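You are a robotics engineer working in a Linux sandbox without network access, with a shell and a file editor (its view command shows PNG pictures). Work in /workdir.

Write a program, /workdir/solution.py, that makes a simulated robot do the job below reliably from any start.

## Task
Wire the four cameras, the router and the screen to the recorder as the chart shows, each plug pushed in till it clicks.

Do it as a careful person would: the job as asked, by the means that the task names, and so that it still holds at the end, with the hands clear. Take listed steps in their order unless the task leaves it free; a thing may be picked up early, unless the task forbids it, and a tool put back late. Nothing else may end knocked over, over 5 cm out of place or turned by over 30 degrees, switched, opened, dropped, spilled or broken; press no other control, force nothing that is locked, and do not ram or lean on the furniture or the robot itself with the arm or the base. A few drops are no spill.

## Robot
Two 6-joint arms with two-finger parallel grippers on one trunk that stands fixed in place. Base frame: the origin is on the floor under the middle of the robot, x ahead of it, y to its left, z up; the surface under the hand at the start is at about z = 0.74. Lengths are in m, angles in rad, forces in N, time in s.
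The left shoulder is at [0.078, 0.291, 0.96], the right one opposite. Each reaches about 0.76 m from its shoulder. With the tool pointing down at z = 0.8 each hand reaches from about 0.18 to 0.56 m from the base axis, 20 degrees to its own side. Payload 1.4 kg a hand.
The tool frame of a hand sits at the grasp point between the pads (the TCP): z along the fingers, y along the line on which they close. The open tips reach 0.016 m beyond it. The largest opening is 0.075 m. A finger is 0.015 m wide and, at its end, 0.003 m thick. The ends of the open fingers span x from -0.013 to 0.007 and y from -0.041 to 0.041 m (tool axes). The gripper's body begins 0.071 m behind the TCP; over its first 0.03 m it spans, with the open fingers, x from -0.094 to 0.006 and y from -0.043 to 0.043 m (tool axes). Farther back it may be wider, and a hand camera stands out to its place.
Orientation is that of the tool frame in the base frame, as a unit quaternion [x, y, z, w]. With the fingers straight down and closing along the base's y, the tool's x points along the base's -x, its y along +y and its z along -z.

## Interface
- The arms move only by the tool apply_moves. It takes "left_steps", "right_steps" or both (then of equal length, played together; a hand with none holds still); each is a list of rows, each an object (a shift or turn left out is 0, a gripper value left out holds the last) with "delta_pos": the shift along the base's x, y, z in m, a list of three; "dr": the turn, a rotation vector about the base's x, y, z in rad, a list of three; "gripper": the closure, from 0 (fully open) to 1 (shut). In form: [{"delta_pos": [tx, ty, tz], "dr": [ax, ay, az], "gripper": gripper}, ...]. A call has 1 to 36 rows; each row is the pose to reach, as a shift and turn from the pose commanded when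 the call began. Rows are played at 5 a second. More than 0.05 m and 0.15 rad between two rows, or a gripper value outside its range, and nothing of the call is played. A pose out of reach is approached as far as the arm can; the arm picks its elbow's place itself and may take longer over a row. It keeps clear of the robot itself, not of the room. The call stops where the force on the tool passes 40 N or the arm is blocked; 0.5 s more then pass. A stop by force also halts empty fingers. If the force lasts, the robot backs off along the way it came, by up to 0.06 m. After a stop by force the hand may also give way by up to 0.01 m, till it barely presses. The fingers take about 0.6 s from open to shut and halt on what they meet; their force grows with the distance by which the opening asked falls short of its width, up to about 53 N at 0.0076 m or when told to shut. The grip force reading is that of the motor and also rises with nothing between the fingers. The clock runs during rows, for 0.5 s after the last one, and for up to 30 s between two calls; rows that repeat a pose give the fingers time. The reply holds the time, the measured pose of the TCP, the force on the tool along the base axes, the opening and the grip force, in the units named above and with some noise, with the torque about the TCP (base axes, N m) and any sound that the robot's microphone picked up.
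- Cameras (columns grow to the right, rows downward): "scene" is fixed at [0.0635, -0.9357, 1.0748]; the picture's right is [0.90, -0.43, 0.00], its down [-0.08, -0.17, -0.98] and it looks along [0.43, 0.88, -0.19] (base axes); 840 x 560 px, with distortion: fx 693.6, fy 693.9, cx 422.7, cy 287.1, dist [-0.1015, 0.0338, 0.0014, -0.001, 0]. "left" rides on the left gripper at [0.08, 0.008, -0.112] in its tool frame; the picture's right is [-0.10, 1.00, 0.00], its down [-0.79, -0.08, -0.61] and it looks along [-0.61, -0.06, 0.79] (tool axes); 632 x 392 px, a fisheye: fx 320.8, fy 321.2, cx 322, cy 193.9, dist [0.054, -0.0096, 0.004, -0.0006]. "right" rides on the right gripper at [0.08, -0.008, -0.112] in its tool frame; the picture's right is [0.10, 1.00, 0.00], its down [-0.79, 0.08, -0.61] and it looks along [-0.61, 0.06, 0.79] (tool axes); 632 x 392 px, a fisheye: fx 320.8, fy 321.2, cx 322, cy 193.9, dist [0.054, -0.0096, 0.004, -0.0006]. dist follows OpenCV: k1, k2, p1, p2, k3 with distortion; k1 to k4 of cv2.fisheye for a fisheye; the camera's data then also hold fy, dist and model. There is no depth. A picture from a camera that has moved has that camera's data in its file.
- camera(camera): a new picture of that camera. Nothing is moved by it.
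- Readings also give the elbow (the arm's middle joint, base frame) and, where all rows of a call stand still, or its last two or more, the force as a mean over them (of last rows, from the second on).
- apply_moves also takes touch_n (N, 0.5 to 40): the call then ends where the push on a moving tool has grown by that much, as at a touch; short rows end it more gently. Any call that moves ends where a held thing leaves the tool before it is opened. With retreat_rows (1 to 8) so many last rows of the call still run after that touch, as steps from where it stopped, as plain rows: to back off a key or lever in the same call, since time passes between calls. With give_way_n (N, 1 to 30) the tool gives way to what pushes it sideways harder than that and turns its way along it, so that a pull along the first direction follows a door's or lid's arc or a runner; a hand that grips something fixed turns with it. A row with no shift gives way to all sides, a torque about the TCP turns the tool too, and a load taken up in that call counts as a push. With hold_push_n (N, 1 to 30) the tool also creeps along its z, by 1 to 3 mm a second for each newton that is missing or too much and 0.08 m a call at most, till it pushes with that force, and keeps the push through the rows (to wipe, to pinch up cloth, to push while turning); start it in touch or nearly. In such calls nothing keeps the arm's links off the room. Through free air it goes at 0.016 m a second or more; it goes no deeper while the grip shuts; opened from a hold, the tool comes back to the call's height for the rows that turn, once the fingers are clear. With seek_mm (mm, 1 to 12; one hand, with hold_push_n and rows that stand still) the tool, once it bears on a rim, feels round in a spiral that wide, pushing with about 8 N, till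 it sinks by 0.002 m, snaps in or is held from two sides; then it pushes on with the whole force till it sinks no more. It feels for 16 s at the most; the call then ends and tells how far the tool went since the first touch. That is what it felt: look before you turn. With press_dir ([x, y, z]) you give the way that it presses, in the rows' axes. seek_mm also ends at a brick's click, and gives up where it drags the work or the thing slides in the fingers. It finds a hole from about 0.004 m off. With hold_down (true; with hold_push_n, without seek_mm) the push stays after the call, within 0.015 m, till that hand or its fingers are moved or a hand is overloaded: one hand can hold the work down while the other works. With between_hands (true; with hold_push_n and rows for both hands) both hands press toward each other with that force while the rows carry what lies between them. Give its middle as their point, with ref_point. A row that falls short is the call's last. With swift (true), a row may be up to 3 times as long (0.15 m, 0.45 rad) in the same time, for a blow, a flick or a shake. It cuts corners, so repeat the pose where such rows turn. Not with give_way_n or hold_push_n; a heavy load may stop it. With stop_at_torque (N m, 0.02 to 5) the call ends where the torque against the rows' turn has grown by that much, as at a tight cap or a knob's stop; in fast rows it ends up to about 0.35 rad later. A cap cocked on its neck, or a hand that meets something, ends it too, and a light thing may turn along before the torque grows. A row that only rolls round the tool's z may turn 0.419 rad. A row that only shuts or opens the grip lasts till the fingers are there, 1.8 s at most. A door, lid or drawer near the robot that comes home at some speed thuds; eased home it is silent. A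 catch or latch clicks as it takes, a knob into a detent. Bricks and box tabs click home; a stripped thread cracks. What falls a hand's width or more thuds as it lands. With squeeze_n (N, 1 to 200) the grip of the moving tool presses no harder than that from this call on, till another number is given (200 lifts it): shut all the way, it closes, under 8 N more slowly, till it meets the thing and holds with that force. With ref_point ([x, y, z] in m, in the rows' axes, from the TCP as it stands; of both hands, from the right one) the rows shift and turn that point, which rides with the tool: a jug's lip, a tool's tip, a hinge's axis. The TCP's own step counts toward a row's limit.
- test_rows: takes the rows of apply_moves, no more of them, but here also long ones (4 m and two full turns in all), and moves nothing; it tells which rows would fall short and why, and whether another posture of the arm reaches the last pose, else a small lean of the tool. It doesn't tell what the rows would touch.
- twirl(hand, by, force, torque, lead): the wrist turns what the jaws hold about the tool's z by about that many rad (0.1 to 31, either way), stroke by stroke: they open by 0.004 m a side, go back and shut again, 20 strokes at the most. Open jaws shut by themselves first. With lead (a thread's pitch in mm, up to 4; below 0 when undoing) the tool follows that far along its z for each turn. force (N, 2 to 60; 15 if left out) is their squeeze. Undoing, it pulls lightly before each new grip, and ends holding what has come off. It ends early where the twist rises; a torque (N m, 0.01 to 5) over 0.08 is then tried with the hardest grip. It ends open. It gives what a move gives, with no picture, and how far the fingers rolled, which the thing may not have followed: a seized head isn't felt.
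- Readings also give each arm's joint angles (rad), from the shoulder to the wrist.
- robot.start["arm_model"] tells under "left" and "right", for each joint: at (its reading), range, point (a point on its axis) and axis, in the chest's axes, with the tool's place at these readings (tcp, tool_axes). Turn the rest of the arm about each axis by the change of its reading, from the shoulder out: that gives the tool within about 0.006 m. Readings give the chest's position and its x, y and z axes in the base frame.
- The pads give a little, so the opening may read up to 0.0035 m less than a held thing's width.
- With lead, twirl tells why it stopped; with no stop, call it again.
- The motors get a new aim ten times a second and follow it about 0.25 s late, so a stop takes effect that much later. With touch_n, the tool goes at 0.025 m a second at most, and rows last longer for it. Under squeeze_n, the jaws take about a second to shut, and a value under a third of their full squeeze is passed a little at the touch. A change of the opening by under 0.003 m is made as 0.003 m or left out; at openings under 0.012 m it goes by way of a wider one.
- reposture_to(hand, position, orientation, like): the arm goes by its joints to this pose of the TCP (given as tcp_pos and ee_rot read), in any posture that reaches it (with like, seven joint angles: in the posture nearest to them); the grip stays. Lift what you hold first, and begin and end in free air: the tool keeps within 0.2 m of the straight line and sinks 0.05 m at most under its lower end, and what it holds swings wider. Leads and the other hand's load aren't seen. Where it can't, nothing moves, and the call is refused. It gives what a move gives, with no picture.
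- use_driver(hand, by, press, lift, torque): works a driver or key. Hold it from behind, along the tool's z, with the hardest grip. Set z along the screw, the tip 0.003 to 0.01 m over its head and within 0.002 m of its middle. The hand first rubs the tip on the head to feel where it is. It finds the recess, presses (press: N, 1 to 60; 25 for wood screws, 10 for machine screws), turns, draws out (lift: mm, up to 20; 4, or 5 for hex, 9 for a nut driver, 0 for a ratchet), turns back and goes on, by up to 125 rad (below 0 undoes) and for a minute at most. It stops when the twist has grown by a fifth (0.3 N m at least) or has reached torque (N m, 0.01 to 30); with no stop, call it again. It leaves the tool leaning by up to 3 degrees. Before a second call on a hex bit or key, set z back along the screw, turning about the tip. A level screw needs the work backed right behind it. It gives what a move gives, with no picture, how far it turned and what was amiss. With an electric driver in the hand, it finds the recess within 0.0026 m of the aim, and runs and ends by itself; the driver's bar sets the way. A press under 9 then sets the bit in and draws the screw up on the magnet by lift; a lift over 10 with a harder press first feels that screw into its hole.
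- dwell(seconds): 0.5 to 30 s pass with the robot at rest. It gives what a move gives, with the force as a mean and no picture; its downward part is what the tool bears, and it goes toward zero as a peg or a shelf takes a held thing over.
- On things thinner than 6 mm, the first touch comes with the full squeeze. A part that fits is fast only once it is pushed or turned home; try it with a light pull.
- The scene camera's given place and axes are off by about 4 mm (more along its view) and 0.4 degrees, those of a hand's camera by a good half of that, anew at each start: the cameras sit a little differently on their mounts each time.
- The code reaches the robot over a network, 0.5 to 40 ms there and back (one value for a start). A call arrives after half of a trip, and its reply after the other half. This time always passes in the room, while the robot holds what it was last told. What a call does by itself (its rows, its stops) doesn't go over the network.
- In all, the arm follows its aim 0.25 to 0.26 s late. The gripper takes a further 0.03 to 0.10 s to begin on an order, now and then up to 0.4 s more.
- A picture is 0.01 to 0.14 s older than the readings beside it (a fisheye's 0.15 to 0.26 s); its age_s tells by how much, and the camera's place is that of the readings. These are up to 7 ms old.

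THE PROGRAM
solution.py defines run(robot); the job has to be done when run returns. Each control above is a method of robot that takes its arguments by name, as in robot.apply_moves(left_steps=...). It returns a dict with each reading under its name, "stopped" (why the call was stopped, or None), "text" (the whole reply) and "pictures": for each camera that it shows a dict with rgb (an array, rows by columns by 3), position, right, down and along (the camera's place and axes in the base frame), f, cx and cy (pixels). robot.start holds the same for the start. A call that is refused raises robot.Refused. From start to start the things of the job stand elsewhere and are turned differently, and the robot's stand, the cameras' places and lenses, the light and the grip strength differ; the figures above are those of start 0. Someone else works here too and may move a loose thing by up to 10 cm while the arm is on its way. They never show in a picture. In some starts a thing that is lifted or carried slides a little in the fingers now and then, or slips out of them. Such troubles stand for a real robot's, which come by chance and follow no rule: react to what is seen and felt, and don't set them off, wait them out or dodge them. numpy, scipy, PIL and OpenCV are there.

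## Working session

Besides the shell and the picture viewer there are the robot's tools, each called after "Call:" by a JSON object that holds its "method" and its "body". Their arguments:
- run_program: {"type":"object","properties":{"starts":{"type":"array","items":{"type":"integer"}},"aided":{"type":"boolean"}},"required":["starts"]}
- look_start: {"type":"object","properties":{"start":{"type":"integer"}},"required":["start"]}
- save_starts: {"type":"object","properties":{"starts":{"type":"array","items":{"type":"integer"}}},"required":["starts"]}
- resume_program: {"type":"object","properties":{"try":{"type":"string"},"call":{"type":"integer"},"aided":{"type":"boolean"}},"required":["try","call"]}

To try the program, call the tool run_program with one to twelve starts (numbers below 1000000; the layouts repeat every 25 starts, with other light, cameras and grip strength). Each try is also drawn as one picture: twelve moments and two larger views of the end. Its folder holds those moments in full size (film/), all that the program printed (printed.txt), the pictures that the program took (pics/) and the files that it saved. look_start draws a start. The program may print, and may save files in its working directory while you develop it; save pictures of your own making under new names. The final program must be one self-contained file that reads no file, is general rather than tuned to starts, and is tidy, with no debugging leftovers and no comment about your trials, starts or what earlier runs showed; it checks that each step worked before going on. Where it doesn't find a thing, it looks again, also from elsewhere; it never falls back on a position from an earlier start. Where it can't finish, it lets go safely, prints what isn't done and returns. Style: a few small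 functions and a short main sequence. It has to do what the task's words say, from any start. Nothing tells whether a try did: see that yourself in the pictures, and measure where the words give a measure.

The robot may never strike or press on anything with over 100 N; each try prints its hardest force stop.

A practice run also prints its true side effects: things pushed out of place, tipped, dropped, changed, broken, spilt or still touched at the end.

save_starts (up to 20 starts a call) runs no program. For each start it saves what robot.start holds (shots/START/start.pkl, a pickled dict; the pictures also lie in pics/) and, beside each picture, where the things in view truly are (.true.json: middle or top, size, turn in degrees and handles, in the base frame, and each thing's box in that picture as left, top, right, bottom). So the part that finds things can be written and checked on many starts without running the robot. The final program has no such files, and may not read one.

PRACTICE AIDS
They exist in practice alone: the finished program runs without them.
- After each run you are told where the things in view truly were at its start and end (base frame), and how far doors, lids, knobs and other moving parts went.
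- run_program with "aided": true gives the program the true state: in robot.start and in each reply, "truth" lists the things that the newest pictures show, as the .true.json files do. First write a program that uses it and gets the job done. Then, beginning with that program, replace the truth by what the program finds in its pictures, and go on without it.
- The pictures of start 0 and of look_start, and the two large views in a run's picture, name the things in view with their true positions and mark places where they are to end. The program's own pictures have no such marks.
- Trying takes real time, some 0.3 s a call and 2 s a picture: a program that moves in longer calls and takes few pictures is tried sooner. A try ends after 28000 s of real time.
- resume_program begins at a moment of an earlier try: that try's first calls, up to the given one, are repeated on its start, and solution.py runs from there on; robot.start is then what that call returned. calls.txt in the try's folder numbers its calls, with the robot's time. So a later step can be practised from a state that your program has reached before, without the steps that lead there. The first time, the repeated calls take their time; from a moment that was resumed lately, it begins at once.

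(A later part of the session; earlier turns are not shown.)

```bash
cd /workdir && cat src/30_model.py
```

```text
# ---------------------------------------------------------------- where an arm truly is

JOINTS = [0, 1, 3, 4, 5, 6]  # the readings that belong to moving joints


class ArmModel:
    """Kinematics of one arm and a running estimate of how the true arm departs from its readings."""

    OFFSET, BENCH, MOUNT, SAG, PLAY = slice(0, 6), slice(6, 12), slice(12, 18), 18, slice(19, 25)
    PLAY_SPREAD = np.array([.003, .002, .003, .004, .004, .004])

    def __init__(self, start, side):
        model, picture = start["arm_model"][side], start["pictures"][side]
        chest = np.array(start["chest position"])
        self.rest = np.array(model["at"])[JOINTS]
        self.limits = np.array(model["range"])[JOINTS].T
        self.points = np.array(model["point"])[JOINTS] + chest
        self.axes = unit(np.array(model["axis"])[JOINTS])
        self.rest_tool = Pose(chest + model["tcp"], turn(turn_vector(np.array(model["tool_axes"]).T)))
        camera = np.array([picture[axis] for axis in ("right", "down", "along")]).T
        self.q = np.array(start[side + "_joint angles"])[JOINTS]
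        self.given_mount = self.read_tool(self.q).inverse() * Pose(picture["position"], turn(turn_vector(camera)))
        self.state = np.zeros(25)
        self.state[self.OFFSET] = 0, .004, .012, 0, 0, 0
        self.state[self.BENCH] = .5, -.05, .74, 0, 0, 0
        self.state[self.SAG] = .04
        spread = np.r_[.008, .008, .012, .06, .03, .06, .1, .15, .006, .003, .003, .04,
                       [.0015] * 3, [.003] * 3, .02, self.PLAY_SPREAD]
        self.doubt = np.diag(spread ** 2)

    def links(self, q):
        """How each link has moved from rest at these joint angles."""
        moved, result = Pose(), []
        for point, axis, angle in zip(self.points, self.axes, q - self.rest):
            R = turn(axis * angle)
            moved = moved * Pose(point - R @ point, R)
            result.append(moved)
        return result

    def read_tool(self, q):
        """The tool in the base frame, as the robot itself reckons it."""
        return self.links(q)[-1] * self.rest_tool

    def bench(self, state=None):
        return Pose().nudged((self.state if state is None else state)[self.BENCH])

    def mount(self, state=None):
        return self.given_mount.nudged((self.state if state is None else state)[self.MOUNT])

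    def true_angles(self, q, state):
        angles = q + state[self.OFFSET] + state[self.PLAY]
        angles[1] += state[self.SAG] * (.26 * np.sin(q[1]) + .25 * np.sin(q[1] + q[2]) - .35)
        return angles

    def tool(self, q, state=None):
        """The true tool in the bench frame."""
        state = self.state if state is None else state
        return self.bench(state).inverse() * self.read_tool(self.true_angles(q, state))

    def camera(self, state=None):
        return self.tool(self.q, state) * self.mount(state)

    def solve(self, tool, q=None):
        """Joint readings that put the true tool at this pose, or None."""
        goal = self.bench() * tool
        if q is None:
            out = goal.p - self.points[0]
            bearing = np.arctan2(out[1], out[0])
            q = np.array([bearing, .7, 1.5, .5, 1.57, wrap(bearing - tool_yaw(goal))])
            q[[0, 5]] *= self.axes[0, 2]
        for _ in range(25):
            links = self.links(self.true_angles(q, self.state))
            now = links[-1] * self.rest_tool
            miss = np.r_[goal.p - now.p, cv2.Rodrigues(goal.R @ now.R.T)[0].ravel()]
            if abs(miss).max() < 3e-5:
                return q
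            axes = np.array([link.R @ axis for link, axis in zip(links, self.axes)])
            arms = now.p - np.array([link(point) for link, point in zip(links, self.points)])
            J = np.vstack([np.cross(axes, arms).T, axes.T])
            step = np.linalg.solve(J.T @ J + 1e-6 * np.eye(6), J.T @ miss)
            q = q + step * min(1, .4 / abs(step).max())
        return None

    def leeway(self, q):
        """How far (rad) these angles are from the nearest joint limit and from a straight elbow."""
        if q is None:
            return -1.
        return min((q - self.limits[0]).min(), (self.limits[1] - q).min(), q[2] - .45)

    def moved_to(self, q):
        """Take new readings; what was known of a joint's play fades as the joint turns."""
        keep = np.ones(25)
        keep[self.PLAY] = .97 * np.exp(-abs(q - self.q) / .1)
        self.q, self.state = q, self.state * keep
        self.doubt = self.doubt * np.outer(keep, keep)
        self.doubt[self.PLAY, self.PLAY] += np.diag(self.PLAY_SPREAD ** 2 * (1 - keep[self.PLAY] ** 2))

    def learn(self, view, first=None):
        """Place the view by the marks in it and improve the estimate; first holds rough matches, if any."""
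        expected = self.camera()
        _, H = slopes(lambda state: expected.step_to(self.camera(state)), self.state)
        spread = H @ self.doubt @ H.T
        prior, step = np.linalg.inv(spread), np.zeros(6)
        stages = [(None, None, 2.)] * (first is not None) + [((10, 10), .5, .5), ((2, 2), .25, .15)]
        for reach, grain, noise in stages:
            places, pixels = match_marks(view, reach, grain) if reach else first
            if len(places) < 2:
                view.pose = expected
                return
            step, left = robust_fit(lambda s: (view.pixels(places, expected.nudged(s)) - pixels).ravel() / noise,
                                    step, prior, 6 if reach else 12)
            view.pose = expected.nudged(step)
        view.marks = int((np.linalg.norm(view.pixels(places) - pixels, axis=1) < .7).sum())
        if view.marks < 2 or (view.marks < 6 and step @ prior @ step > 40):
            view.pose, view.marks = expected, 0
            return
        gain = self.doubt @ H.T @ prior
        self.doubt = self.doubt - gain @ (spread - left) @ gain.T
        for _ in range(3):
            self.state = self.state + gain @ (step - expected.step_to(self.camera()))
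        view.mount = self.mount()

    def find_bench(self, view):
        """Search the whole view for the row of devices; tell whether it was found."""
        saved = self.state.copy(), self.doubt.copy()
        trials = []
        for distance in np.arange(.40, .63, .03):
            self.state[self.BENCH.start] = distance
            view.pose = self.camera()
            trials.append((match_marks(view, (220, 50), 1), distance))
        first, self.state[self.BENCH.start] = max(trials, key=lambda trial: len(trial[0][0]))
        self.learn(view, first)
        if view.marks < 8:
            self.state, self.doubt = saved
        return view.marks >= 8
```

```bash
cd /workdir && cat src/40_plugs.py src/45_held.py
```

```text
# ---------------------------------------------------------------- plugs in pictures

@dataclass(frozen=True)
class Shape:
    """A plug about the middle of its body: x toward the nose, y across its wide face."""
    half: tuple          # half length, width and height of the body
    corner: float        # radius of the body's edges
    boot: tuple          # length of the conical boot, its radius at the body and at the cord
    nose: float          # length of the metal nose


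NETWORK_PLUG = Shape((.014, .008, .0065), .002, (.012, .0051, .003), .013)
SCREEN_PLUG = Shape((.014, .010, .0065), .002, (.012, .0051, .003), .010)
LYING_Z = .007  # height of the middle of a plug that lies flat


def shape_of(colour):
    return SCREEN_PLUG if colour == "black" else NETWORK_PLUG


def outline(shape, eye):
    """Points on a plug's outline as seen from eye, their outward normals, and which lie on the boot."""
    core = np.array(shape.half) - shape.corner
    points, normals = [], []
    for along, (i, j) in enumerate([(1, 2), (0, 2), (0, 1)]):
        for a, b in product((-1, 1), repeat=2):
            if (a * eye[i] > core[i]) != (b * eye[j] > core[j]):
                edge = np.zeros((int(core[along] / .0006) + 1, 3))
                edge[:, along], edge[:, i], edge[:, j] = np.linspace(-1, 1, len(edge)), a, b
                normal = unit(np.cross(np.eye(3)[along], edge[0] * core - eye))
                normal *= np.sign(normal @ (edge[0] * core))
                points.append(edge * core + shape.corner * normal)
                normals.append(np.tile(normal, (len(edge), 1)))
    body = sum(map(len, points))
    share = np.linspace(.1, .95, 10)[:, None]
    spine = (-shape.half[0] - share * shape.boot[0]) * (1, 0, 0)
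    for side in (-1, 1):
        normal = side * unit(np.cross((1, 0, 0), eye))
        points.append(spine + (shape.boot[1] + share * (shape.boot[2] - shape.boot[1])) * normal)
        normals.append(np.tile(normal, (len(share), 1)))
    points, normals = np.vstack(points), np.vstack(normals)
    boot = np.arange(len(points)) >= body
    beside_body = ((points - eye) @ normals[:body].T).max(axis=1) > shape.corner + .001
    shown = ~boot | beside_body
    return points[shown], normals[shown], boot[shown]


def wood_colour(view):
    """The colour of the bare table in this view."""
    spots = [(x, y, 0) for x in np.arange(-.3, -.02, .01) for y in np.arange(-.45, .45, .01)]
    pixels = view.pixels(spots)
    colours = sample(view.smooth, pixels)[sample(view.clear, pixels) > .5]
    return np.median(colours, axis=0) if len(colours) > 20 else np.array([190., 160, 120])


def likeness(view, colour):
    """For each pixel, from 0 to 1, how much it looks like a lead of this colour."""
    if colour not in view.likenesses:
        wood = np.log(wood_colour(view) + 10)
        r, g, b = np.moveaxis(view.shades - wood.astype(np.float32), 2, 0)
        tint = wood[0] - wood[2]
        margins = {"blue": lambda: [(b - r - tint - .35) / .3, (b - g - .6 * tint - .1) / .2],
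                   "green": lambda: [(g - r - .4 * tint - .2) / .25, (g - b + .6 * tint - .2) / .2],
                   "red": lambda: [(r - g - .5) / .3],
                   "yellow": lambda: [(g - b - .38) / .3, .5 - abs(r - g - .05) / .2 + 1.3, (g + 1) / .3],
                   "white": lambda: [((b - r) / tint - .4) / .3, (b + .15) / .2, (r + .5) / .2],
                   "black": lambda: [(-r - .9) / .4, (-g - .8) / .4, (-b - .55) / .4, (.4 - abs(r - g + .3 * tint)) / .2]}
        view.likenesses[colour] = np.clip(.5 + np.min(margins[colour](), axis=0), 0, 1).astype(np.float32)
    return view.likenesses[colour]


def find_edges(view, colour, pose, reach, shape=None, visible=None):
    """For points on the plug's expected outline, the nearby edges in the picture."""
    points, normals, boot = outline(shape or shape_of(colour), pose.inverse()(view.pose.p))
    at = view.pixels(pose(points))
    out = unit(view.pixels(pose(points + 1e-4 * normals)) - at)
    offsets = np.arange(-reach - 2, reach + 2.1, .5)
    line = at[:, None] + offsets[:, None] * out[:, None]
    colours, like = sample(view.smooth, line), sample(likeness(view, colour), line)
    contrast = np.linalg.norm(colours[:, 6:-2] - colours[:, 2:-6], axis=2)
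    drop = np.clip(like[:, :-8] - like[:, 8:], 0, 1)
    rows = np.arange(len(points))
    best = np.clip((contrast * np.minimum(drop, .4)).argmax(axis=1), 1, contrast.shape[1] - 2)
    before, peak, after = (contrast[rows, best + k] for k in (-1, 0, 1))
    found = at + (offsets[best + 4] + .5 * np.clip(peak_offset(before, peak, after), -1, 1))[:, None] * out
    shown = sample(view.clear, at) > .5 if visible is None else visible(points, normals, boot)
    good = shown & (drop[rows, best] > .25) & (peak > 8) & (peak >= np.maximum(before, after))
    return points[good], found[good], out[good], shown.sum()


def fit_plug(views, colour, pose, spread, reaches=(6, 3, 2), about=None, visible=None):
    """Fit the plug's outline to the views, near the pose about with this spread in its own axes.

    Returns its pose and the share of the outline that was found.
    """
    about = about or pose
    step, prior = about.step_to(pose), np.diag(np.array(spread) ** -2.)
    for reach in reaches:
        edges = [(view, *find_edges(view, colour, about.nudged(step), reach, visible=visible)) for view in views]

        def misfit(s):
            trial = about.nudged(s)
            return np.concatenate([((view.pixels(trial(points)) - found) * out).sum(axis=1)
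                                   for view, points, found, out, _ in edges])

        if len(misfit(step)) < 8:
            return pose, 0.
        step, _ = robust_fit(lambda s: misfit(s) / (.2 + .15 * reach), step, prior, 4)
    return about.nudged(step), (abs(misfit(step)) < 1).sum() / sum(edge[-1] for edge in edges)


def outline_contrast(view, colour, pose, shifts):
    """How well the colour fills the plug's outline, and no more, for each shift of it in the picture."""
    shape = shape_of(colour)
    points, normals, boot = outline(shape, pose.inverse()(view.pose.p))
    cord = [(-shape.half[0] - back, 0, 0) for back in (.003, .006, .009, .012, .016, .02)]
    ahead = [(shape.half[0] + front, 0, 0) for front in (.008, .012, .016, .02)]
    inner, outer, behind, before = (sample(likeness(view, colour), view.pixels(pose(p)) + shifts[:, None])
                                    for p in (points - .0015 * normals, points + .002 * normals, cord, ahead))
    fill = inner - .7 * outer
    return .65 * fill[:, ~boot].mean(axis=1) + .15 * fill[:, boot].sum(axis=1) / max(boot.sum(), 1) \
        + .2 * behind.mean(axis=1) - .05 * before.mean(axis=1)


@dataclass
class Sighting:
    pose: Pose
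    quality: float
    view: View


def spot_plugs(view, colour):
    """Loose plugs of this colour that the view shows on the table, the clearest first."""
    mask = (likeness(view, colour) * view.clear > .5).astype(np.uint8)
    thickness = cv2.distanceTransform(np.pad(cv2.medianBlur(mask, 3), 1), cv2.DIST_L2, 5)[1:-1, 1:-1]
    rows, columns = np.nonzero((thickness > 2.9) & (thickness >= cv2.dilate(thickness, np.ones((7, 7)))))
    spots = view.at_height(np.c_[columns, rows], LYING_Z)
    scale = np.linalg.norm(spots - view.pose.p, axis=1) / view.focal[0]
    radius = thickness[rows, columns] * scale
    likely = (radius > .0042) & (radius < .015) & (spots[:, 0] < -.005) & (spots[:, 0] > -.4) & (scale < .0015)
    tried, sightings = [], []
    for k in sorted(np.flatnonzero(likely), key=lambda k: -radius[k]):
        if len(tried) > 11 or any(np.linalg.norm(spots[k] - other) < .012 for other in tried):
            continue
        tried.append(spots[k])
        shifts = np.array(list(product(np.linspace(-.009, .009, 13) / scale[k], repeat=2)))
        yaws = np.linspace(-np.pi, np.pi, 24, endpoint=False)
        scores = np.array([outline_contrast(view, colour, level(spots[k], yaw), shifts) for yaw in yaws])
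        i, j = np.unravel_index(scores.argmax(), scores.shape)
        if scores[i, j] > .5:
            guess = level(view.at_height(shifts[j] + (columns[k], rows[k]), LYING_Z), yaws[i])
            pose, found = fit_plug([view], colour, guess, (.005, .005, .001, .08, .04, .2), (4, 2, 2))
            quality = (found + outline_contrast(view, colour, pose, np.zeros((1, 2)))[0]) / 2
            if quality > .55:
                sightings.append(Sighting(pose, quality, view))
    return distinct(sightings)


def distinct(sightings):
    kept = []
    for sighting in sorted(sightings, key=lambda s: -s.quality):
        if all(np.linalg.norm(sighting.pose.p - other.pose.p) > .014 for other in kept):
            kept.append(sighting)
    return kept


# ---------------------------------------------------------------- a plug between the fingers

def edges_from_behind(shape):
    """The edges of a held plug that its own hand's camera sees: for each, points and their normals."""
    x, y, z = shape.half
    across, up = np.linspace(-y + .0025, y - .0025, 14), np.linspace(-z + .002, z - .002, 10)
    aside = across[abs(across) > .0015]
    rim = np.array([(0, np.sin(a), np.cos(a)) for a in np.linspace(-1.6, 1.6, 14)])
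    edges = dict(top=([(-x + .0014, a, z - .0001) for a in across], (0, 0, 1)),
                 bottom=([(-x + .0014, a, -z + .0001) for a in aside], (0, 0, -1)),
                 left=([(-x + .002, y, a) for a in up], (0, 1, 0)),
                 right=([(-x + .002, -y, a) for a in up], (0, -1, 0)),
                 boot=(rim * shape.boot[1] - (x, 0, 0), rim),
                 front=([(x - .0014, a, z - .0001) for a in across], (0, 0, 1)))
    return {name: (np.array(points), np.broadcast_to(normals, np.shape(points))) for name, (points, normals) in edges.items()}


def edge_steps(view, pose, edge, shifts):
    """The step in colour across an edge at each of its points, for each shift of it in the picture."""
    at = view.pixels(pose(edge[0]))
    out = unit(view.pixels(pose(edge[0] + 1e-4 * edge[1])) - at)
    return sample(view.shades, at + out + shifts[:, None]) - sample(view.shades, at - out + shifts[:, None])


def edge_strength(view, pose, edge, shifts):
    """From 0 to 1, how plainly the picture shows one even edge there, for each shift."""
    step = np.linalg.norm(np.median(edge_steps(view, pose, edge, shifts), axis=1), axis=1)
    return step / (step + .2)


def find_rear(view, colour, plug):
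    """Shift a held plug across the picture till its rear face fits; also tell how well it does."""
    shape = shape_of(colour)
    edges = edges_from_behind(shape)
    rear = plug((-shape.half[0], 0, 0))
    moves = np.array(list(product([0], np.arange(-.004, .0041, .0004), np.arange(-.012, .0121, .0003)))) @ plug.R.T
    shifts = view.pixels(rear + moves) - view.pixels(rear)
    score = np.mean([edge_strength(view, plug, edges[name], shifts) for name in edges if name != "front"], axis=0)
    face = [(-shape.half[0], a * (shape.half[1] - .002), b) for a in (-1, 1) for b in np.linspace(-.0045, .0045, 5)]
    score = .8 * score + .2 * sample(likeness(view, colour), view.pixels(plug(face)) + shifts[:, None]).mean(axis=1)
    return plug.shifted(*moves[score.argmax()]), score.max()


def find_pitch(view, colour, plug, spread):
    """Tip a held plug about its rear face till its front edge fits; also tell how well it does."""
    shape = shape_of(colour)
    rear = Pose((-shape.half[0], 0, 0))
    eye = (plug * rear).inverse()(view.pose.p) - (0, 0, shape.half[2])
    pitches = np.arange(-.6, np.arctan2(eye[2], -eye[0]) - .06, .008)
    poses = [plug * rear * Pose(R=turn([0, pitch, 0])) * rear.inverse() for pitch in pitches]
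    front = edges_from_behind(shape)["front"]
    score = np.array([edge_strength(view, pose, front, np.zeros((1, 2)))[0] for pose in poses])
    best = (score - .08 * np.log1p((pitches / spread) ** 2)).argmax()
    return poses[best], score[best]


def refine_held(view, colour, plug, expected):
    """Fit all edges of a held plug finely; the fingers leave it little freedom but to slide and tip."""
    offsets = np.arange(-2, 2.1, .25)
    found = []
    for points, normals in edges_from_behind(shape_of(colour)).values():
        at = view.pixels(plug(points))
        out = unit(view.pixels(plug(points + 1e-4 * normals)) - at)
        line = sample(view.smooth, at[:, None] + np.arange(-2.5, 2.6, .25)[:, None] * out[:, None])
        best = np.linalg.norm(line[:, 4:] - line[:, :-4], axis=2).argmax(axis=1)
        good = (best > 0) & (best < len(offsets) - 1)
        found.append(np.c_[points, at + offsets[best][:, None] * out, out][good])
    points, pixels, out = np.split(np.vstack(found), (3, 5), axis=1)
    step, _ = robust_fit(lambda s: ((view.pixels(expected.nudged(s)(points)) - pixels) * out).sum(axis=1) / .5,
                         expected.step_to(plug), np.diag(np.array([.0005, .003, .01, .01, .3, .003]) ** -2.))
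    return expected.nudged(step)


def see_held(view, colour, expected):
    """The pose of a held plug, or None where the picture doesn't show it plainly."""
    plug, rear = find_rear(view, colour, expected)
    plug, front = find_pitch(view, colour, plug, .08)
    see_held.scores = rear, front
    return refine_held(view, colour, plug, expected)
```

```bash
cd /workdir && cat src/50_arm.py
```

```text
# ---------------------------------------------------------------- moving an arm

def rows_between(a, b):
    """Poses from a to b, each no farther from the last than a row may be."""
    step = a.step_to(b)
    count = int(max(np.linalg.norm(step[:3]) / .049, np.linalg.norm(step[3:]) / .14)) + 1
    return [a.nudged(step * k / count) for k in range(1, count + 1)]


class Arm:
    """One arm, moved by true poses in the bench frame."""

    STIFFNESS = np.array([80, 80, 80, 10, 10, 10])       # N m for each rad that a motor lags its aim
    GIVE = np.array([.11, .11, .11, .022, .04, .02])     # how far a link yields for each rad of that lag
    BACKLASH = np.array([.002, 0, 0, 0, .001, .001])
    LAG = np.array([.0065, .017, .009, .002, .008, .008])  # how far friction holds a moving link back

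    def __init__(self, robot, side):
        self.robot, self.side = robot, side
        self.sign = 1 if side == "left" else -1
        self.model = ArmModel(robot.start, side)
        self.aim = self.motors = self.model.q
        self.slack = np.zeros(6)
        self.lags = np.array([-self.LAG, self.LAG])
        self.read(robot.start)

    def read(self, reply):
        motors = np.array(reply[self.side + "_joint angles"])[JOINTS]
        position, J = slopes(lambda angles: self.model.read_tool(angles).p, motors)
        motors += J.T @ np.linalg.solve(J @ J.T + .02 * np.eye(3), reply[self.side + "_tcp_pos"] - position)
        if reply.get("stopped"):
            self.aim = motors
        self.slack = np.clip(self.slack + motors - self.motors, -self.BACKLASH, self.BACKLASH)
        self.model.moved_to(motors - self.slack - self.GIVE * (self.aim - motors))
        self.motors, self.opening, self.reply = motors, reply[self.side + "_width"], reply

    @property
    def tool(self):
        return self.model.tool(self.model.q)

    def leeway(self, tool):
        return self.model.leeway(self.model.solve(tool))

    def picture(self):
        picture = self.robot.camera(camera=self.side)["pictures"][self.side]
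        return View(picture, self.model.camera(), self.model.mount(), self.opening)

    def look(self):
        view = self.picture()
        self.model.learn(view)
        return view

    def play(self, aims, opening=None):
        """Send the motors through these joint angles; tell whether nothing stopped them."""
        poses = [self.model.read_tool(self.aim)]
        for aim in aims:
            poses += rows_between(poses[-1], self.model.read_tool(aim))
        grip = {} if opening is None else {"gripper": 1 - opening / WIDE_OPEN}
        for first in range(0, len(poses) - 1, 36):
            start, *later = poses[first:first + 37]
            rows = [{"delta_pos": (pose.p - start.p).tolist(), "dr": turn_vector(pose.R @ start.R.T).tolist(), **grip}
                    for pose in later]
            reply = self.robot.apply_moves(**{self.side + "_steps": rows})
            if reply["stopped"]:
                break
        self.aim = aims[-1]
        self.read(reply)
        return not reply["stopped"]

    def set_fingers(self, opening):
        self.play([self.aim] * 3, opening)

    def lead(self, run):
        """How far the aim has to be ahead of joints that turn this way."""
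        return np.where(run > 0, self.lags[1], self.lags[0]) * np.minimum(abs(run) / .003, 1)

    def move(self, *path, opening=None, stride=.035):
        """Go through these poses in straight lines; tell whether the arm got there."""
        aims, q, last = [], self.model.q, self.tool
        for goal in path:
            step = last.step_to(goal)
            count = int(np.ceil(max(np.linalg.norm(step[:3]) / stride, np.linalg.norm(step[3:]) / .12)))
            for k in range(1, count + 1):
                ahead = self.model.solve(last.nudged(step * k / count), q)
                if self.model.leeway(ahead) < 0:
                    return False
                aims.append(ahead + self.lead(ahead - q))
                q = ahead
            last = goal
        return self.play(aims + (aims[-1:] or [self.aim]), opening)

    def creep(self, goal, run_up):
        """Come to a pose finely: every joint ends on a slow, steady turn, and its lag is noted."""
        q = self.model.solve(goal, self.model.q)
        run = q - self.model.solve(goal.shifted(*run_up), q)
        run = np.copysign(np.maximum(abs(run), .016), run)
        end = q + self.lead(run)
        if self.play([q - run + self.lead(-run)] * 2 + [end - share * run for share in np.linspace(1, 0, 8)] + [end]):
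            noted = (run > 0).astype(int), np.arange(6)
            self.lags[noted] += .8 * np.clip(q - self.model.q, -.01, .01)

    def strain(self, point):
        """The lag of the motors that makes this point of the tool push along x with one newton."""
        return slopes(lambda q: self.model.tool(q)(point), self.model.q)[1][0] / self.STIFFNESS


# ---------------------------------------------------------------- keeping clear

# Boxes (lowest and highest corner) round the devices, what stands on them and the chart behind them.
FIXTURES = [((0, -.43, 0), (.3, .41, .075)), ((.013, .15, 0), (.3, .41, .165)), ((.013, -.43, 0), (.3, -.14, .18)),
            ((.14, -.43, 0), (.3, .41, .45))]


@lru_cache(None)
def hand_points(opening):
    """Points all over the fingers, the gripper's body and its camera, in the tool frame."""
    points = list(product(np.linspace(-.094, .006, 7), np.linspace(-.043, .043, 7), (-.071, -.101)))
    points += product((-.075, -.045, -.015), (-.03, 0, .03), (-.13, -.16, -.2))
    points += product((.068, .085, .1), (-.022, 0, .022), (-.102, -.118, -.134))
    for z in np.linspace(.016, -.064, 11):
        front = np.interp(-z, (-.016, 0, .035, .057), (-.004, -.013, -.048, -.094))
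        thickness = np.interp(-z, (-.016, .056), (.003, .026))
        for share, side, outer in product(np.linspace(0, 1, 6), (-1, 1), (0, 1)):
            points.append((.006 + share * (front - .006), side * (opening / 2 + outer * thickness * (1 - .6 * share)), z))
    return np.array(points)


class Cell:
    """Both arms and the sockets that they have filled."""

    def __init__(self, robot):
        self.arms = [Arm(robot, side) for side in ("left", "right")]
        self.filled = set()
        self.busy = None
        self.last_seen = dict(white=(-.07, .08), black=(-.07, -.08), red=(-.15, .08), yellow=(-.15, -.08), blue=(-.23, .08), green=(-.23, -.08))
        self.last_seen = {k: np.array(v) for k, v in self.last_seen.items()}

    def clearance(self, tool, opening):
        """The least distance from the hand to the devices and to the plugs in them."""
        plugs = [((-.042, SOCKET_Y[name] - .01, .038), (0, SOCKET_Y[name] + .01, .052)) for name in self.filled]
        boxes = np.array(FIXTURES + plugs)
        points = tool(hand_points(round(opening, 3)))[:, None]
        return np.maximum(boxes[:, 0] - points, points - boxes[:, 1]).max(axis=2).min()

    def aloft(self, tool):
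        """The nearest pose above and before this one from which the hand can travel freely."""
        tool = Pose((min(tool.p[0], -.08), tool.p[1], max(tool.p[2], .085)), tool.R)
        while tool(hand_points(WIDE_OPEN))[:, 0].max() > -.005:
            tool = tool.shifted(x=-.01)
        return tool

    def travel(self, arm, *path, opening=None):
        """Bring a hand over everything on the table to the path's first pose and along it."""
        if self.busy is not arm:
            self.park()
        self.busy = arm
        start, end = self.aloft(arm.tool), self.aloft(path[0])
        angles = arm.model.solve(end)
        if angles is None:
            return False
        middle = self.aloft(Pose((start.p + end.p) / 2, arm.model.tool((arm.model.q + angles) / 2).R))
        up, over = (Pose((*low.p[:2], high.p[2]), low.R) for low, high in ((arm.tool, start), (path[0], end)))
        return arm.move(up, start, middle, end, over, *path, opening=opening)

    def park(self):
        """Take the arm that has been working out of the other's way."""
        if self.busy:
            self.travel(self.busy, self.busy.model.bench().inverse() * parked(self.busy))
        self.busy = None


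def parked(arm):
    """A pose in the base frame where a hand is clear of everything."""
    return tool_pose((.3, arm.sign * .4, .97), arm.sign * .3, .2)


def find_devices(cell, arm):
    """Let an arm find the row of devices and learn its own errors; tell whether it did."""
    for x, y, tilt in ((.31, .16, .7), (.28, .1, .8), (.33, .22, .6), (.26, .2, .9)):
        arm.move(arm.model.bench().inverse() * tool_pose((x, arm.sign * y - .05, .93), 0, tilt))
        if arm.model.find_bench(arm.picture()):
            cell.busy = arm
            for y, yaw in ((.1, -.8), (.22, .5)):
                arm.move(tool_pose((-.14, arm.sign * y, .12), arm.sign * yaw, .6))
                arm.look()
            cell.park()
            return True
    return False
```

```bash
cd /workdir && cat src/60_pick.py src/70_insert.py src/80_main.py
```

```text
# ---------------------------------------------------------------- finding and taking a plug

class Setback(Exception):
    """A step did not work; the plug has to be looked for anew."""


def survey(cell, colour, wanted, skip):
    """Look over the table, from one place after another, till this many loose plugs of the lead are seen."""
    spots = sorted(product((-.17, -.23, -.29), (-.3, -.18, -.06, .06, .18, .3)),
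                   key=lambda spot: np.linalg.norm((spot - cell.last_seen[colour] + (.08, 0)) * (2, 1)))
    sightings = []
    for count, (x, y) in enumerate(spots[skip % 4:] + spots[:skip % 4]):
        arm = cell.busy if cell.busy and abs(y) < .1 else cell.arms[y < 0]
        if cell.travel(arm, tool_pose((x, y, .14), 0, .3), opening=WIDE_OPEN):
            sightings = distinct(sightings + spot_plugs(arm.look(), colour))
        if sum(s.quality > .7 for s in sightings) >= wanted or (sightings and count >= 3):
            break
    if not sightings:
        raise Setback("no loose plug is in sight")
    cell.last_seen[colour] = sightings[0].pose.p[:2]
    return sightings[:wanted]


def plug_for(socket, colour, sightings):
    """Of a lead's loose plugs, the one that reaches this socket without looping the lead."""
    forward = sum(s.pose.R[:, 0] for s in sightings)
    from_right = sorted(sightings, key=lambda s: np.cross(forward, s.pose.p)[2])
    return from_right[-1] if socket == max(CHART[colour], key=SOCKET_Y.get) else from_right[0]


def clutter(view, points, but=None):
    """For points on the table, how surely a lead lies there; a half where the view doesn't tell."""
    pixels = view.pixels(points)
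    leads = np.max([sample(likeness(view, colour), pixels) for colour in CHART if colour != but], axis=0)
    return np.where(sample(view.clear, pixels) > .5, leads, .5)


def at_socket(socket, colour, depth):
    """The pose of a plug whose nose is this deep in the socket."""
    shape = shape_of(colour)
    return Pose((depth - shape.nose - shape.half[0], SOCKET_Y[socket], SOCKET_Z))


def can_plug_in(cell, arm, grip, colour, socket, margin):
    """Whether this arm, with its tool placed so on the plug, can bring the plug home."""
    home, before = (at_socket(socket, colour, depth) * grip for depth in (shape_of(colour).nose, -.05))
    return cell.clearance(home, .026) > margin and min(arm.leeway(home), arm.leeway(before)) > .1


def unrolled(plug):
    return Pose(plug.p, level(plug.p, plug.heading).R @ turn([0, -np.arcsin(plug.R[2, 0]), 0]))


@dataclass
class Grasp:
    arm: Arm
    grip: Pose       # the tool in the plug's frame
    lean: float      # roll of the hand about the plug, to keep off the devices
    opening: float

    def tool(self, plug, above=0.):
        """The tool at the lying plug, or this far back along its way in."""
        leaning = unrolled(plug) * Pose(R=turn([self.lean, 0, 0]))
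        tool = leaning * self.grip
        sunk = tool(hand_points(self.opening))[:, 2].min() - .001
        return tool.shifted(*above * leaning.R[:, 2]).shifted(z=max(0, -sunk))


def finger_clutter(sighting, colour, along, opening):
    """How much lies where the fingertips would come down and close, at this place along the plug."""
    across = np.arange(shape_of(colour).half[1] + .004, opening / 2 + .006, .0015)
    spots = [(along + x, side * y, -.003) for x in np.linspace(-.008, .008, 9) for y in across for side in (-1, 1)]
    return clutter(sighting.view, level(sighting.pose.p, sighting.pose.heading)(spots)).sum() / 100


def grasps(cell, sighting, colour, socket, dice):
    """Ways to take the plug, each with its cost; those that need no second grip come cheapest."""
    plug, width = sighting.pose, 2 * shape_of(colour).half[1]
    places = [(6 * finger_clutter(sighting, colour, along, width + gap) + 50 * abs(along + .002) - 40 * gap + dice(),
               along, width + gap) for along in (-.002, -.008, .003, .009) for gap in (.018, .012, .008)]
    for arm, yaw, tilt, lean in product(cell.arms, (0, np.pi), (.75, .55, .3, 0, -.3), (0, -.2, .2, -.4, .4)):
        hand = tool_pose((0, 0, 0), yaw, tilt) * Pose((0, 0, -.012))
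        rough = Grasp(arm, hand, lean, width).tool(plug)
        leeway = min(arm.leeway(rough), arm.leeway(cell.aloft(rough)))
        if leeway < .06:
            continue
        for cost, along, opening in sorted(places):
            grasp = Grasp(arm, hand.shifted(x=along), lean, opening)
            room = min(cell.clearance(grasp.tool(plug, above), opening) for above in (0, .02, .04, .06))
            if room > .003:
                direct = can_plug_in(cell, arm, grasp.grip, colour, socket, .003)
                yield (cost + 5 * (not direct) + 1.5 * abs(tilt - .75) + 2 * abs(lean) + yaw / 2 + dice()
                       + 8 * max(0, .2 - leeway) + 100 * max(0, .008 - room)), grasp
                break


def best_grasp(cell, sighting, colour, socket, attempt):
    """The cheapest grasp; after failed attempts chance has a say, so that others get their turn."""
    chance = np.random.default_rng(attempt)
    options = list(grasps(cell, sighting, colour, socket, lambda: .15 * attempt * chance.normal()))
    if not options:
        raise Setback("no hand can get at the plug")
    return min(options, key=lambda option: option[0])[1]


def look_closely(cell, grasp, sighting, colour):
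    """See the plug again from right above it."""
    plug = sighting.pose
    above = tool_pose((*plug.p[:2], .09), tool_yaw(grasp.tool(plug)), .25)
    for view_point in (above, grasp.tool(plug)):
        if cell.travel(grasp.arm, cell.aloft(view_point), opening=.06):
            break
    again = [s for s in spot_plugs(grasp.arm.look(), colour) if np.linalg.norm(s.pose.p - plug.p) < .018]
    if not again:
        raise Setback("the plug is not where it was seen")
    return again[0]


def take(cell, sighting, colour, socket, attempt):
    """Grip the plug and lift it."""
    sighting = look_closely(cell, best_grasp(cell, sighting, colour, socket, attempt), sighting, colour)
    grasp = best_grasp(cell, sighting, colour, socket, attempt)
    arm, plug = grasp.arm, sighting.pose
    if not cell.travel(arm, grasp.tool(plug, .06), grasp.tool(plug, .025), opening=grasp.opening):
        raise Setback("the way to the plug is barred")
    refined, found = fit_plug([sighting.view, arm.look()], colour, plug, (.004, .004, .003, .1, .1, .1), (5, 3, 2))
    plug = refined if found > .45 else plug
    arm.move(grasp.tool(plug, .014), grasp.tool(plug), stride=.005)
    arm.set_fingers(0)
    held = Held(arm, colour, grasp.grip, arm.tool.inverse()(plug.p))
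    if not held.gripped():
        arm.set_fingers(max(grasp.opening, arm.opening + .006))
    arm.move(grasp.tool(plug, .06), stride=.015)
    if not held.gripped():
        raise Setback("the fingers did not close on the plug alone")
    return held


class Held:
    """A plug between the fingers, and where it sits there."""

    def __init__(self, arm, colour, grip, place):
        self.arm, self.colour, self.shape = arm, colour, shape_of(colour)
        self.in_camera = arm.model.mount().inverse() * Pose(place * (1, 0, 1), grip.R.T)

    @property
    def grip(self):
        return (self.arm.model.mount() * self.in_camera).inverse()

    @property
    def nose(self):
        """The tip of the nose in the tool frame."""
        return self.grip.inverse()((self.shape.half[0] + self.shape.nose, 0, 0))

    def gripped(self):
        squeeze = self.arm.reply[self.arm.side + "_grasp_force"]
        return squeeze > 15 and .0095 < self.arm.opening < 2 * self.shape.half[1] + .003

    def on_edge(self):
        return self.arm.opening < 2 * self.shape.half[2] + .0005

    def measure(self, view):
        """See where the plug sits in the fingers; tell whether it was seen well."""
        plug, found = fit_plug([view], self.colour, view.pose * self.in_camera, (.0015, .003, .003, .02, .12, .02),
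                               (10, 5, 3, 2), visible=lambda points, normals, boot: np.ones(len(points), bool))
        if found > .55:
            self.in_camera = view.pose.inverse() * plug
        return found > .55


def lay_down(cell, held, socket, view, near):
    """Lay the plug on a bare spot near this one, turned so that a hand can take it on to the socket."""
    arm, options = held.arm, []
    footprint = [(x, y, .003) for x in np.arange(-.03, .031, .004) for y in np.arange(-.024, .025, .004)]
    heading = (arm.tool * held.grip.inverse()).heading
    for x, y, yaw in product(np.arange(-.25, -.08, .015), np.arange(-.15, .151, .015), np.arange(-2.4, 2.5, .4)):
        cost = 12 * clutter(view, level((x, y, 0), yaw)(footprint), held.colour).mean()
        options.append((cost + 10 * np.hypot(x - near[0], y - near[1]) + .4 * abs(wrap(yaw - heading))
                        + 3 * max(0, abs(yaw) - .8), x, y, yaw))
    rolls = (.9, -.9) if held.on_edge() else (0,)
    for (_, x, y, yaw), roll in product(sorted(options), rolls):
        grasp, plug = Grasp(arm, held.grip, roll, round(arm.opening + .014, 3)), level((x, y, LYING_Z + .001), yaw)
        if min(arm.leeway(grasp.tool(plug, above)) for above in (0, .07)) > .1 \
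                and cell.clearance(grasp.tool(plug), grasp.opening) > .01:
            cell.travel(arm, grasp.tool(plug, .02))
            arm.move(grasp.tool(plug), stride=.006)
            cell.last_seen[held.colour] = plug.p[:2]
            break
    arm.set_fingers(arm.opening + .014)
    arm.move(arm.tool.shifted(z=.04), stride=.012)


# ---------------------------------------------------------------- plugging in

def nose_error(held, socket):
    """Where the nose is, from the middle of the socket's mouth."""
    return held.arm.tool(held.nose) - (0, SOCKET_Y[socket], SOCKET_Z)


def inspect(cell, held):
    """Hold the plug against the bare table and see how it sits in the fingers."""
    arm = held.arm
    x, y, _ = arm.tool.p
    cell.travel(arm, tool_pose((min(x, -.13), y, .085), tool_yaw(arm.tool) / 2, .3))
    if not held.gripped():
        raise Setback("the plug slipped out of the fingers")
    held.measure(arm.look())


def line_up(held, socket):
    """Bring the nose to just before the socket's mouth."""
    arm = held.arm
    for _ in range(4):
        arm.creep(at_socket(socket, held.colour, -.004) * held.grip, (-.016, 0, 0))
        if not held.gripped():
            raise Setback("the plug slipped out of the fingers")
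        held.measure(arm.look())
        if np.linalg.norm(nose_error(held, socket)[1:]) < .001:
            break


def enter(held, socket, offset):
    """Feed the nose into the socket with a light push; tell whether it went in."""
    arm, error = held.arm, nose_error(held, socket)
    aims = []
    for depth in (-.002, 0, .002, .004, .006, .008):
        q = arm.model.solve(arm.tool.shifted(*(depth, *offset) - error), arm.model.q)
        aims.append(arm.aim + q - arm.model.q)
    strain = arm.strain(held.nose)
    arm.play(aims + [aims[-1] + force * strain for force in (1, 2, 3, 3)])
    arm.look()
    return nose_error(held, socket)[0] > .003


def press_home(held, socket):
    """Push straight and ever harder till the plug clicks; tell whether it did."""
    arm = held.arm
    q = arm.model.solve(at_socket(socket, held.colour, held.shape.nose) * held.grip, arm.model.q)
    home, strain = q + arm.lead(q - arm.model.q), arm.strain(held.nose)
    clicked, force = "snap" in arm.reply.get("heard", ""), 3
    while not clicked and force < 30:
        force += 3
        if not arm.play([home + (force - less) * strain for less in (2, 1, 0)]):
            return "snap" in arm.reply.get("heard", "")
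        clicked = "snap" in arm.reply.get("heard", "")
    rest = arm.model.q
    arm.play([rest + less * strain for less in np.linspace(force, 0, 6)[1:]])
    return clicked


def plug_in(cell, held, socket):
    """Carry the plug to its socket, push it home and let go; tell whether it clicked."""
    arm = held.arm
    cell.travel(arm, at_socket(socket, held.colour, -.025) * held.grip)
    held.measure(arm.look())
    for offset in ((0, 0), (0, .0015), (0, -.0015), (.0015, 0), (-.0015, 0)):
        line_up(held, socket)
        if enter(held, socket, offset) and press_home(held, socket):
            arm.look()
            arm.set_fingers(arm.opening + .012)
            arm.move(arm.tool.shifted(x=-.015, z=.035), stride=.012)
            cell.filled.add(socket)
            arm.look()
            return True
        arm.move(at_socket(socket, held.colour, -.008) * held.grip, stride=.004)
    return False


# ---------------------------------------------------------------- the job

def connect(cell, colour, socket, stage_at=None):
    """Plug a loose end of the lead into this socket; with stage_at, only lay it ready near that spot."""
    for attempt in range(8):
        try:
            loose = len(set(CHART[colour]) - cell.filled)
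            sighting = plug_for(socket, colour, survey(cell, colour, loose, attempt // 2))
            held = take(cell, sighting, colour, socket, attempt)
            inspect(cell, held)
            if not stage_at and not held.on_edge() and can_plug_in(cell, held.arm, held.grip, colour, socket, 0) \
                    and plug_in(cell, held, socket):
                return
            lay_down(cell, held, socket, sighting.view, stage_at or (-.14, SOCKET_Y[socket] / 8))
            if stage_at:
                return
        except Setback as setback:
            print(f"{colour} lead to {socket}: {setback}")


def run(robot):
    cell = Cell(robot)
    for arm in cell.arms:
        arm.move(arm.model.bench().inverse() * parked(arm))
    if all(find_devices(cell, arm) for arm in cell.arms):
        for step in STEPS:
            connect(cell, *step)
        cell.park()
    for socket in sorted(set(SOCKET_Y) - cell.filled):
        print(f"not done: no plug is home in {socket}")


STEPS = [("white", "ROUTER"), ("white", "NET"), ("black", "MONITOR"), ("black", "SCREEN"), ("yellow", "2"),
         ("yellow", "YARD", (-.21, 0)), ("red", "4"), ("red", "JETTY"), ("yellow", "YARD"),
         ("blue", "GATE"), ("blue", "1"), ("green", "PORCH"), ("green", "3")]
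```

```bash
cd /workdir && cat tracer.py hooks.py dev.py dbg.py rd.py; cat solution.py; ls runs
```

```text
"""Development tracing: wraps functions of core, logs, saves overlays and resume states."""
import sys,os,pickle,time,functools,json
from dev import *
import core
R=[None]; LAST=[None]; CELL=[None]
def log(*a): print(f'[{R[0].n+R[0].n0:4d} {R[0].t:6.1f}]',*a)
def snap(tag,view,items,box=None,scale=1):
    os.makedirs('dbg',exist_ok=True); im=overlay(view,items,scale,box); cv2.putText(im,f'{R[0].n+R[0].n0} {tag}',(3,14),0,.5,(0,255,0),1)
    cv2.imwrite(f'dbg/{R[0].n+R[0].n0:04d}_{tag}.jpg',im,[1,92])
def after(owner,name):
    def deco(g):
        f=getattr(owner,name,None)
        if f is None: return
        @functools.wraps(f)
        def w(*a,**k):
            r=f(*a,**k)
            try: g(r,*a,**k)
            except Exception as e: print('trace error',name,repr(e))
            return r
        setattr(owner,name,w)
    return deco
exec(open('/workdir/hooks.py').read())
def save(cell,i):
    for a in cell.arms: a.robot=None; a.reply={k:v for k,v in a.reply.items() if k!='pictures'}
    pickle.dump((cell,i),open(f'state_{R[0].moved+R[0].n0}.pkl','wb'))
    for a in cell.arms: a.robot=R[0]
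def main(robot,body=None):
    sys.stdout=open('out.txt','w',buffering=1); robot=R[0]=Logged(robot); robot.n0=0; t0=time.time()
    f=core.connect; count=[0]; depth=[0]
    def connect(cell,*a,**k):
        CELL[0]=cell; save(cell,count[0]); log('=====',count[0],a,k,'resume at',robot.moved+robot.n0); count[0]+=1; return f(cell,*a,**k)
    core.connect=connect
    if not {'left','right'}<=set(robot.start.get('pictures',{})):
        p=open('/workdir/tmp/resume').read().split(); cell,i=pickle.load(open(p[0],'rb')); robot.n0=int(p[0].split('_')[-1][:-4]); count[0]=i
        for a in cell.arms: a.robot=robot; a.read(robot.start)
        if body: body(cell)
        else:
            for step in core.STEPS[i:i+int(p[1]) if len(p)>1 else None]: core.connect(cell,*step)
    else: core.run(robot)
    log('END real %.0f cpu %.0f'%(time.time()-t0,time.process_time()),'missing',set(SOCKET_Y)-CELL[0].filled if CELL[0] else '?')
@after(core.Arm,'look')
def _(v,arm):
    LAST[0]=v; os.makedirs('views',exist_ok=True)
    pickle.dump(dict(side=arm.side,pose=(v.pose.p,v.pose.R),mount=(v.mount.p,v.mount.R),opening=v.opening,marks=v.marks,focal=v.focal,centre=v.centre,lens=v.lens,png=cv2.imencode('.png',v.rgb)[1]),open(f'views/{R[0].n+R[0].n0:04d}.pkl','wb'))
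@after(core,'find_devices')
def _(r,cell,arm): log('devices',arm.side,r,arm.model.state[:9]*1000)
@after(core,'spot_plugs')
def _(r,v,col):
    log('spot',col,'marks',v.marks,[f'{s.pose.p*1000} {np.degrees(s.pose.heading):.0f} q{s.quality:.2f}' for s in r]); snap('spot_'+col,v,[(col,s.pose,'%.2f'%s.quality) for s in r])
@after(core,'best_grasp')
def _(g,cell,s,col,*a): log('grasp',g.arm.side,'grip',g.grip.p*1000,'tilt %.2f'%np.arcsin(g.grip.R[0,2]),'rev',g.grip.R[1,1]<0,'lean',g.lean,'open %.3f'%g.opening,'leeway %.2f room %.3f'%(g.arm.leeway(g.tool(s.pose)),cell.clearance(g.tool(s.pose),g.opening)))
FIT=[None]
@after(core,'fit_plug')
def _(r,views,col,*a,**k):
    FIT[0]=r
    if len(views)>1: log('refined',show(r[0]),'%.2f'%r[1],'marks',views[-1].marks); snap('hover_'+col,views[-1],[(col,r[0],'%.2f'%r[1])],(r[0].p,(200,130)),2)
@after(core.Held,'__init__')
def _(r,h,*a): log('shut',h.arm.opening,h.arm.reply[h.arm.side+'_grasp_force'],'grip',gs(h.grip))
def gs(g): return show(Pose(g.p,g.R@tool_pose((0,0,0),0,.75).R.T))
@after(core.Held,'measure')
def _(r,h,v,*a):
    log('measure',r,'%.2f'%FIT[0][1],'marks',v.marks,'w',h.arm.opening,'grip',gs(FIT[0][0].inverse()*v.tool),'nose',h.arm.tool(h.nose)*1000); snap('held_'+h.colour,v,[(h.colour,FIT[0][0],'%.2f'%FIT[0][1])],(v.tool([0,0,.012]),(100,100)),3)
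@after(core,'enter')
def _(r,h,s,o): log('enter',r,o,nose_error(h,s)*1000,h.arm.reply[h.arm.side+'_ft_force'])
@after(core,'press_home')
def _(r,h,s): log('press',r,nose_error(h,s)*1000)
@after(core,'plug_in')
def _(r,cell,h,s):
    log('PLUGGED' if r else 'FAILED',s); P=at_socket(s,h.colour,h.shape.nose); snap('home_'+h.colour,LAST[0],[(h.colour,P,'')],(P.p,(100,100)),3)
@after(core,'lay_down')
def _(r,cell,h,*a): log('laid',show(h.arm.tool*h.grip.inverse()))
@after(core.Arm,'move')
def _(r,arm,*p,**k):
    if not r: log('move failed',arm.side,show(p[-1]))
@after(core.Arm,'play')
def _(r,arm,*p,**k):
    lag=arm.aim-arm.motors
    if abs(lag).max()>.1: log('   strain',(lag*1000).round(),arm.reply[arm.side+'_ft_force'],'tcp',arm.tool.p*1000)
import sys,pickle,time,os
import numpy as np,cv2
import core
from core import *
np.set_printoptions(precision=1,suppress=True,linewidth=200)
def show(P): return f"{P.p*1000} ypr{np.degrees(Rotation.from_matrix(P.R).as_euler('ZYX'))}"
def overlay(view,items,scale=1,box=None):
    im=view.rgb[:,:,::-1]; o=np.zeros(2)
    if box is not None:
        c=view.pixels(box[0]); w,h=box[1]; o=np.clip(np.round(c-(w/2,h/2)),0,(632-w,392-h)).astype(int); im=im[o[1]:o[1]+h,o[0]:o[0]+w]
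    im=cv2.resize(im,None,fx=scale,fy=scale,interpolation=cv2.INTER_CUBIC); txt=[]
    for col,P,t in items:
        pts,_,_=outline(shape_of(col),P.inverse()(view.pose.p))
        for p in (view.pixels(P(pts))-o+.5)*scale-.5: cv2.circle(im,tuple(np.round(p).astype(int)),0 if scale<3 else 1,(255,0,255),-1)
        p=(view.pixels(P([.014+shape_of(col).nose,0,0]))-o+.5)*scale-.5; cv2.circle(im,tuple(np.round(p).astype(int)),2,(255,255,0),-1); txt.append((p,t))
    im=im[::-1,::-1].copy()
    for p,t in txt: cv2.putText(im,t,(int(im.shape[1]-p[0]),int(im.shape[0]-p[1])),0,.4,(255,0,0))
    return im
def tile(ims,cols,f='/workdir/tmp/a.png'):
    ims=list(ims)
    while len(ims)%cols: ims.append(ims[0]*0)
    cv2.imwrite(f,np.vstack([np.hstack(ims[i:i+cols]) for i in range(0,len(ims),cols)]))
def extra(r): return {k:v for k,v in r.items() if not k.startswith(('left','right','chest','text','pictures','truth'))}
class Logged:
    """Development wrapper: records every call and reply."""
    def __init__(s,robot):
        s.robot=robot; s.start=robot.start; s.Refused=robot.Refused; s.n=0; s.t=0; s.moved=0; s.n0=0
        s.f=open('calls.pkl','wb'); s.dump(('start',{},robot.start))
    def dump(s,c):
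        r=dict(c[2]); r['pictures']={k:{**p,'rgb':None} for k,p in r.get('pictures',{}).items()}
        pickle.dump((c[0],c[1],r),s.f); s.f.flush()
    def __getattr__(s,name):
        def f(**kw):
            r=getattr(s.robot,name)(**kw); s.n+=1; s.dump((name,kw,r)); s.t=r.get('t',s.t)
            if name!='camera': s.moved=s.n
            e={k:v for k,v in extra(r).items() if k not in('t','taken','stops so far') and not k.startswith('stopped in') and v}
            if e: print(f'   [#{s.n+s.n0} t={s.t}]',e)
            return r
        return f
def calls(d):
    out=[]
    with open(d+'/calls.pkl','rb') as f:
        while True:
            try: out.append(pickle.load(f))
            except EOFError: return out
def load_view(run,n):
    d=pickle.load(open(f'/workdir/runs/{run}/views/{n:04d}.pkl','rb'))
    v=View(dict(rgb=cv2.imdecode(d['png'],1),f=d['focal'][0],fy=d['focal'][1],cx=d['centre'][0],cy=d['centre'][1],dist=d['lens']),Pose(*d['pose']),Pose(*d['mount']),d['opening']); v.marks=d['marks']; v.side=d['side']
    return v
import sys,glob,cv2,numpy as np
# dbg.py run first last [pattern] [height]
def rows(files,H=260,W=1700):
    out=[];cur=[];w=0
    for f in files:
        im=cv2.imread(f) if isinstance(f,str) else f; im=cv2.resize(im,(im.shape[1]*H//im.shape[0],H),interpolation=cv2.INTER_AREA if H<im.shape[0] else cv2.INTER_CUBIC)
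        if w+im.shape[1]>W and cur: out.append(np.hstack(cur)); cur=[];w=0
        cur.append(im); w+=im.shape[1]
    out.append(np.hstack(cur)); W=max(o.shape[1] for o in out)
    cv2.imwrite('/workdir/tmp/a.png',np.vstack([cv2.copyMakeBorder(o,0,0,0,W-o.shape[1],0) for o in out]))
if __name__=='__main__':
    a=sys.argv; pat=a[4] if len(a)>4 else ''
    fs=[f for f in sorted(glob.glob(f'/workdir/runs/{a[1]}/dbg/*')) if int(a[2])<=int(f.split('/')[-1][:4])<=int(a[3]) and any(p in f.split('/')[-1] for p in pat.split(','))]
    print(len(fs)); rows(fs[:40],int(a[5]) if len(a)>5 else 260)
from dev import *
run=sys.argv[1]; cs=calls('runs/'+run)
for i in map(int,sys.argv[2:]):
    n,kw,r=cs[i]
    if n!='apply_moves': print(i,n); continue
    s='left' if 'left_steps' in kw else 'right'; row=kw[s+'_steps'][-1]
    print(i,s,len(kw[s+'_steps']),'d',np.array(row['delta_pos'])*1000,'tcp',np.array(r[s+'_tcp_pos'])*1000,'F',r[s+'_ft_force'],r[s+'_wrist_torque'],'q',r[s+'_joint angles'],'w',r[s+'_width'],{k:v for k,v in extra(r).items() if v and k not in('t','stops so far')})
import sys; sys.path.insert(0,'/workdir')
import tracer
def run(robot): tracer.main(robot)
003_start0
004_start0
005_start0
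005_start9
006_start9
007_start9
008_start9
009_start9
010_start9
011_start9
012_start0
012_start4
012_start9
```

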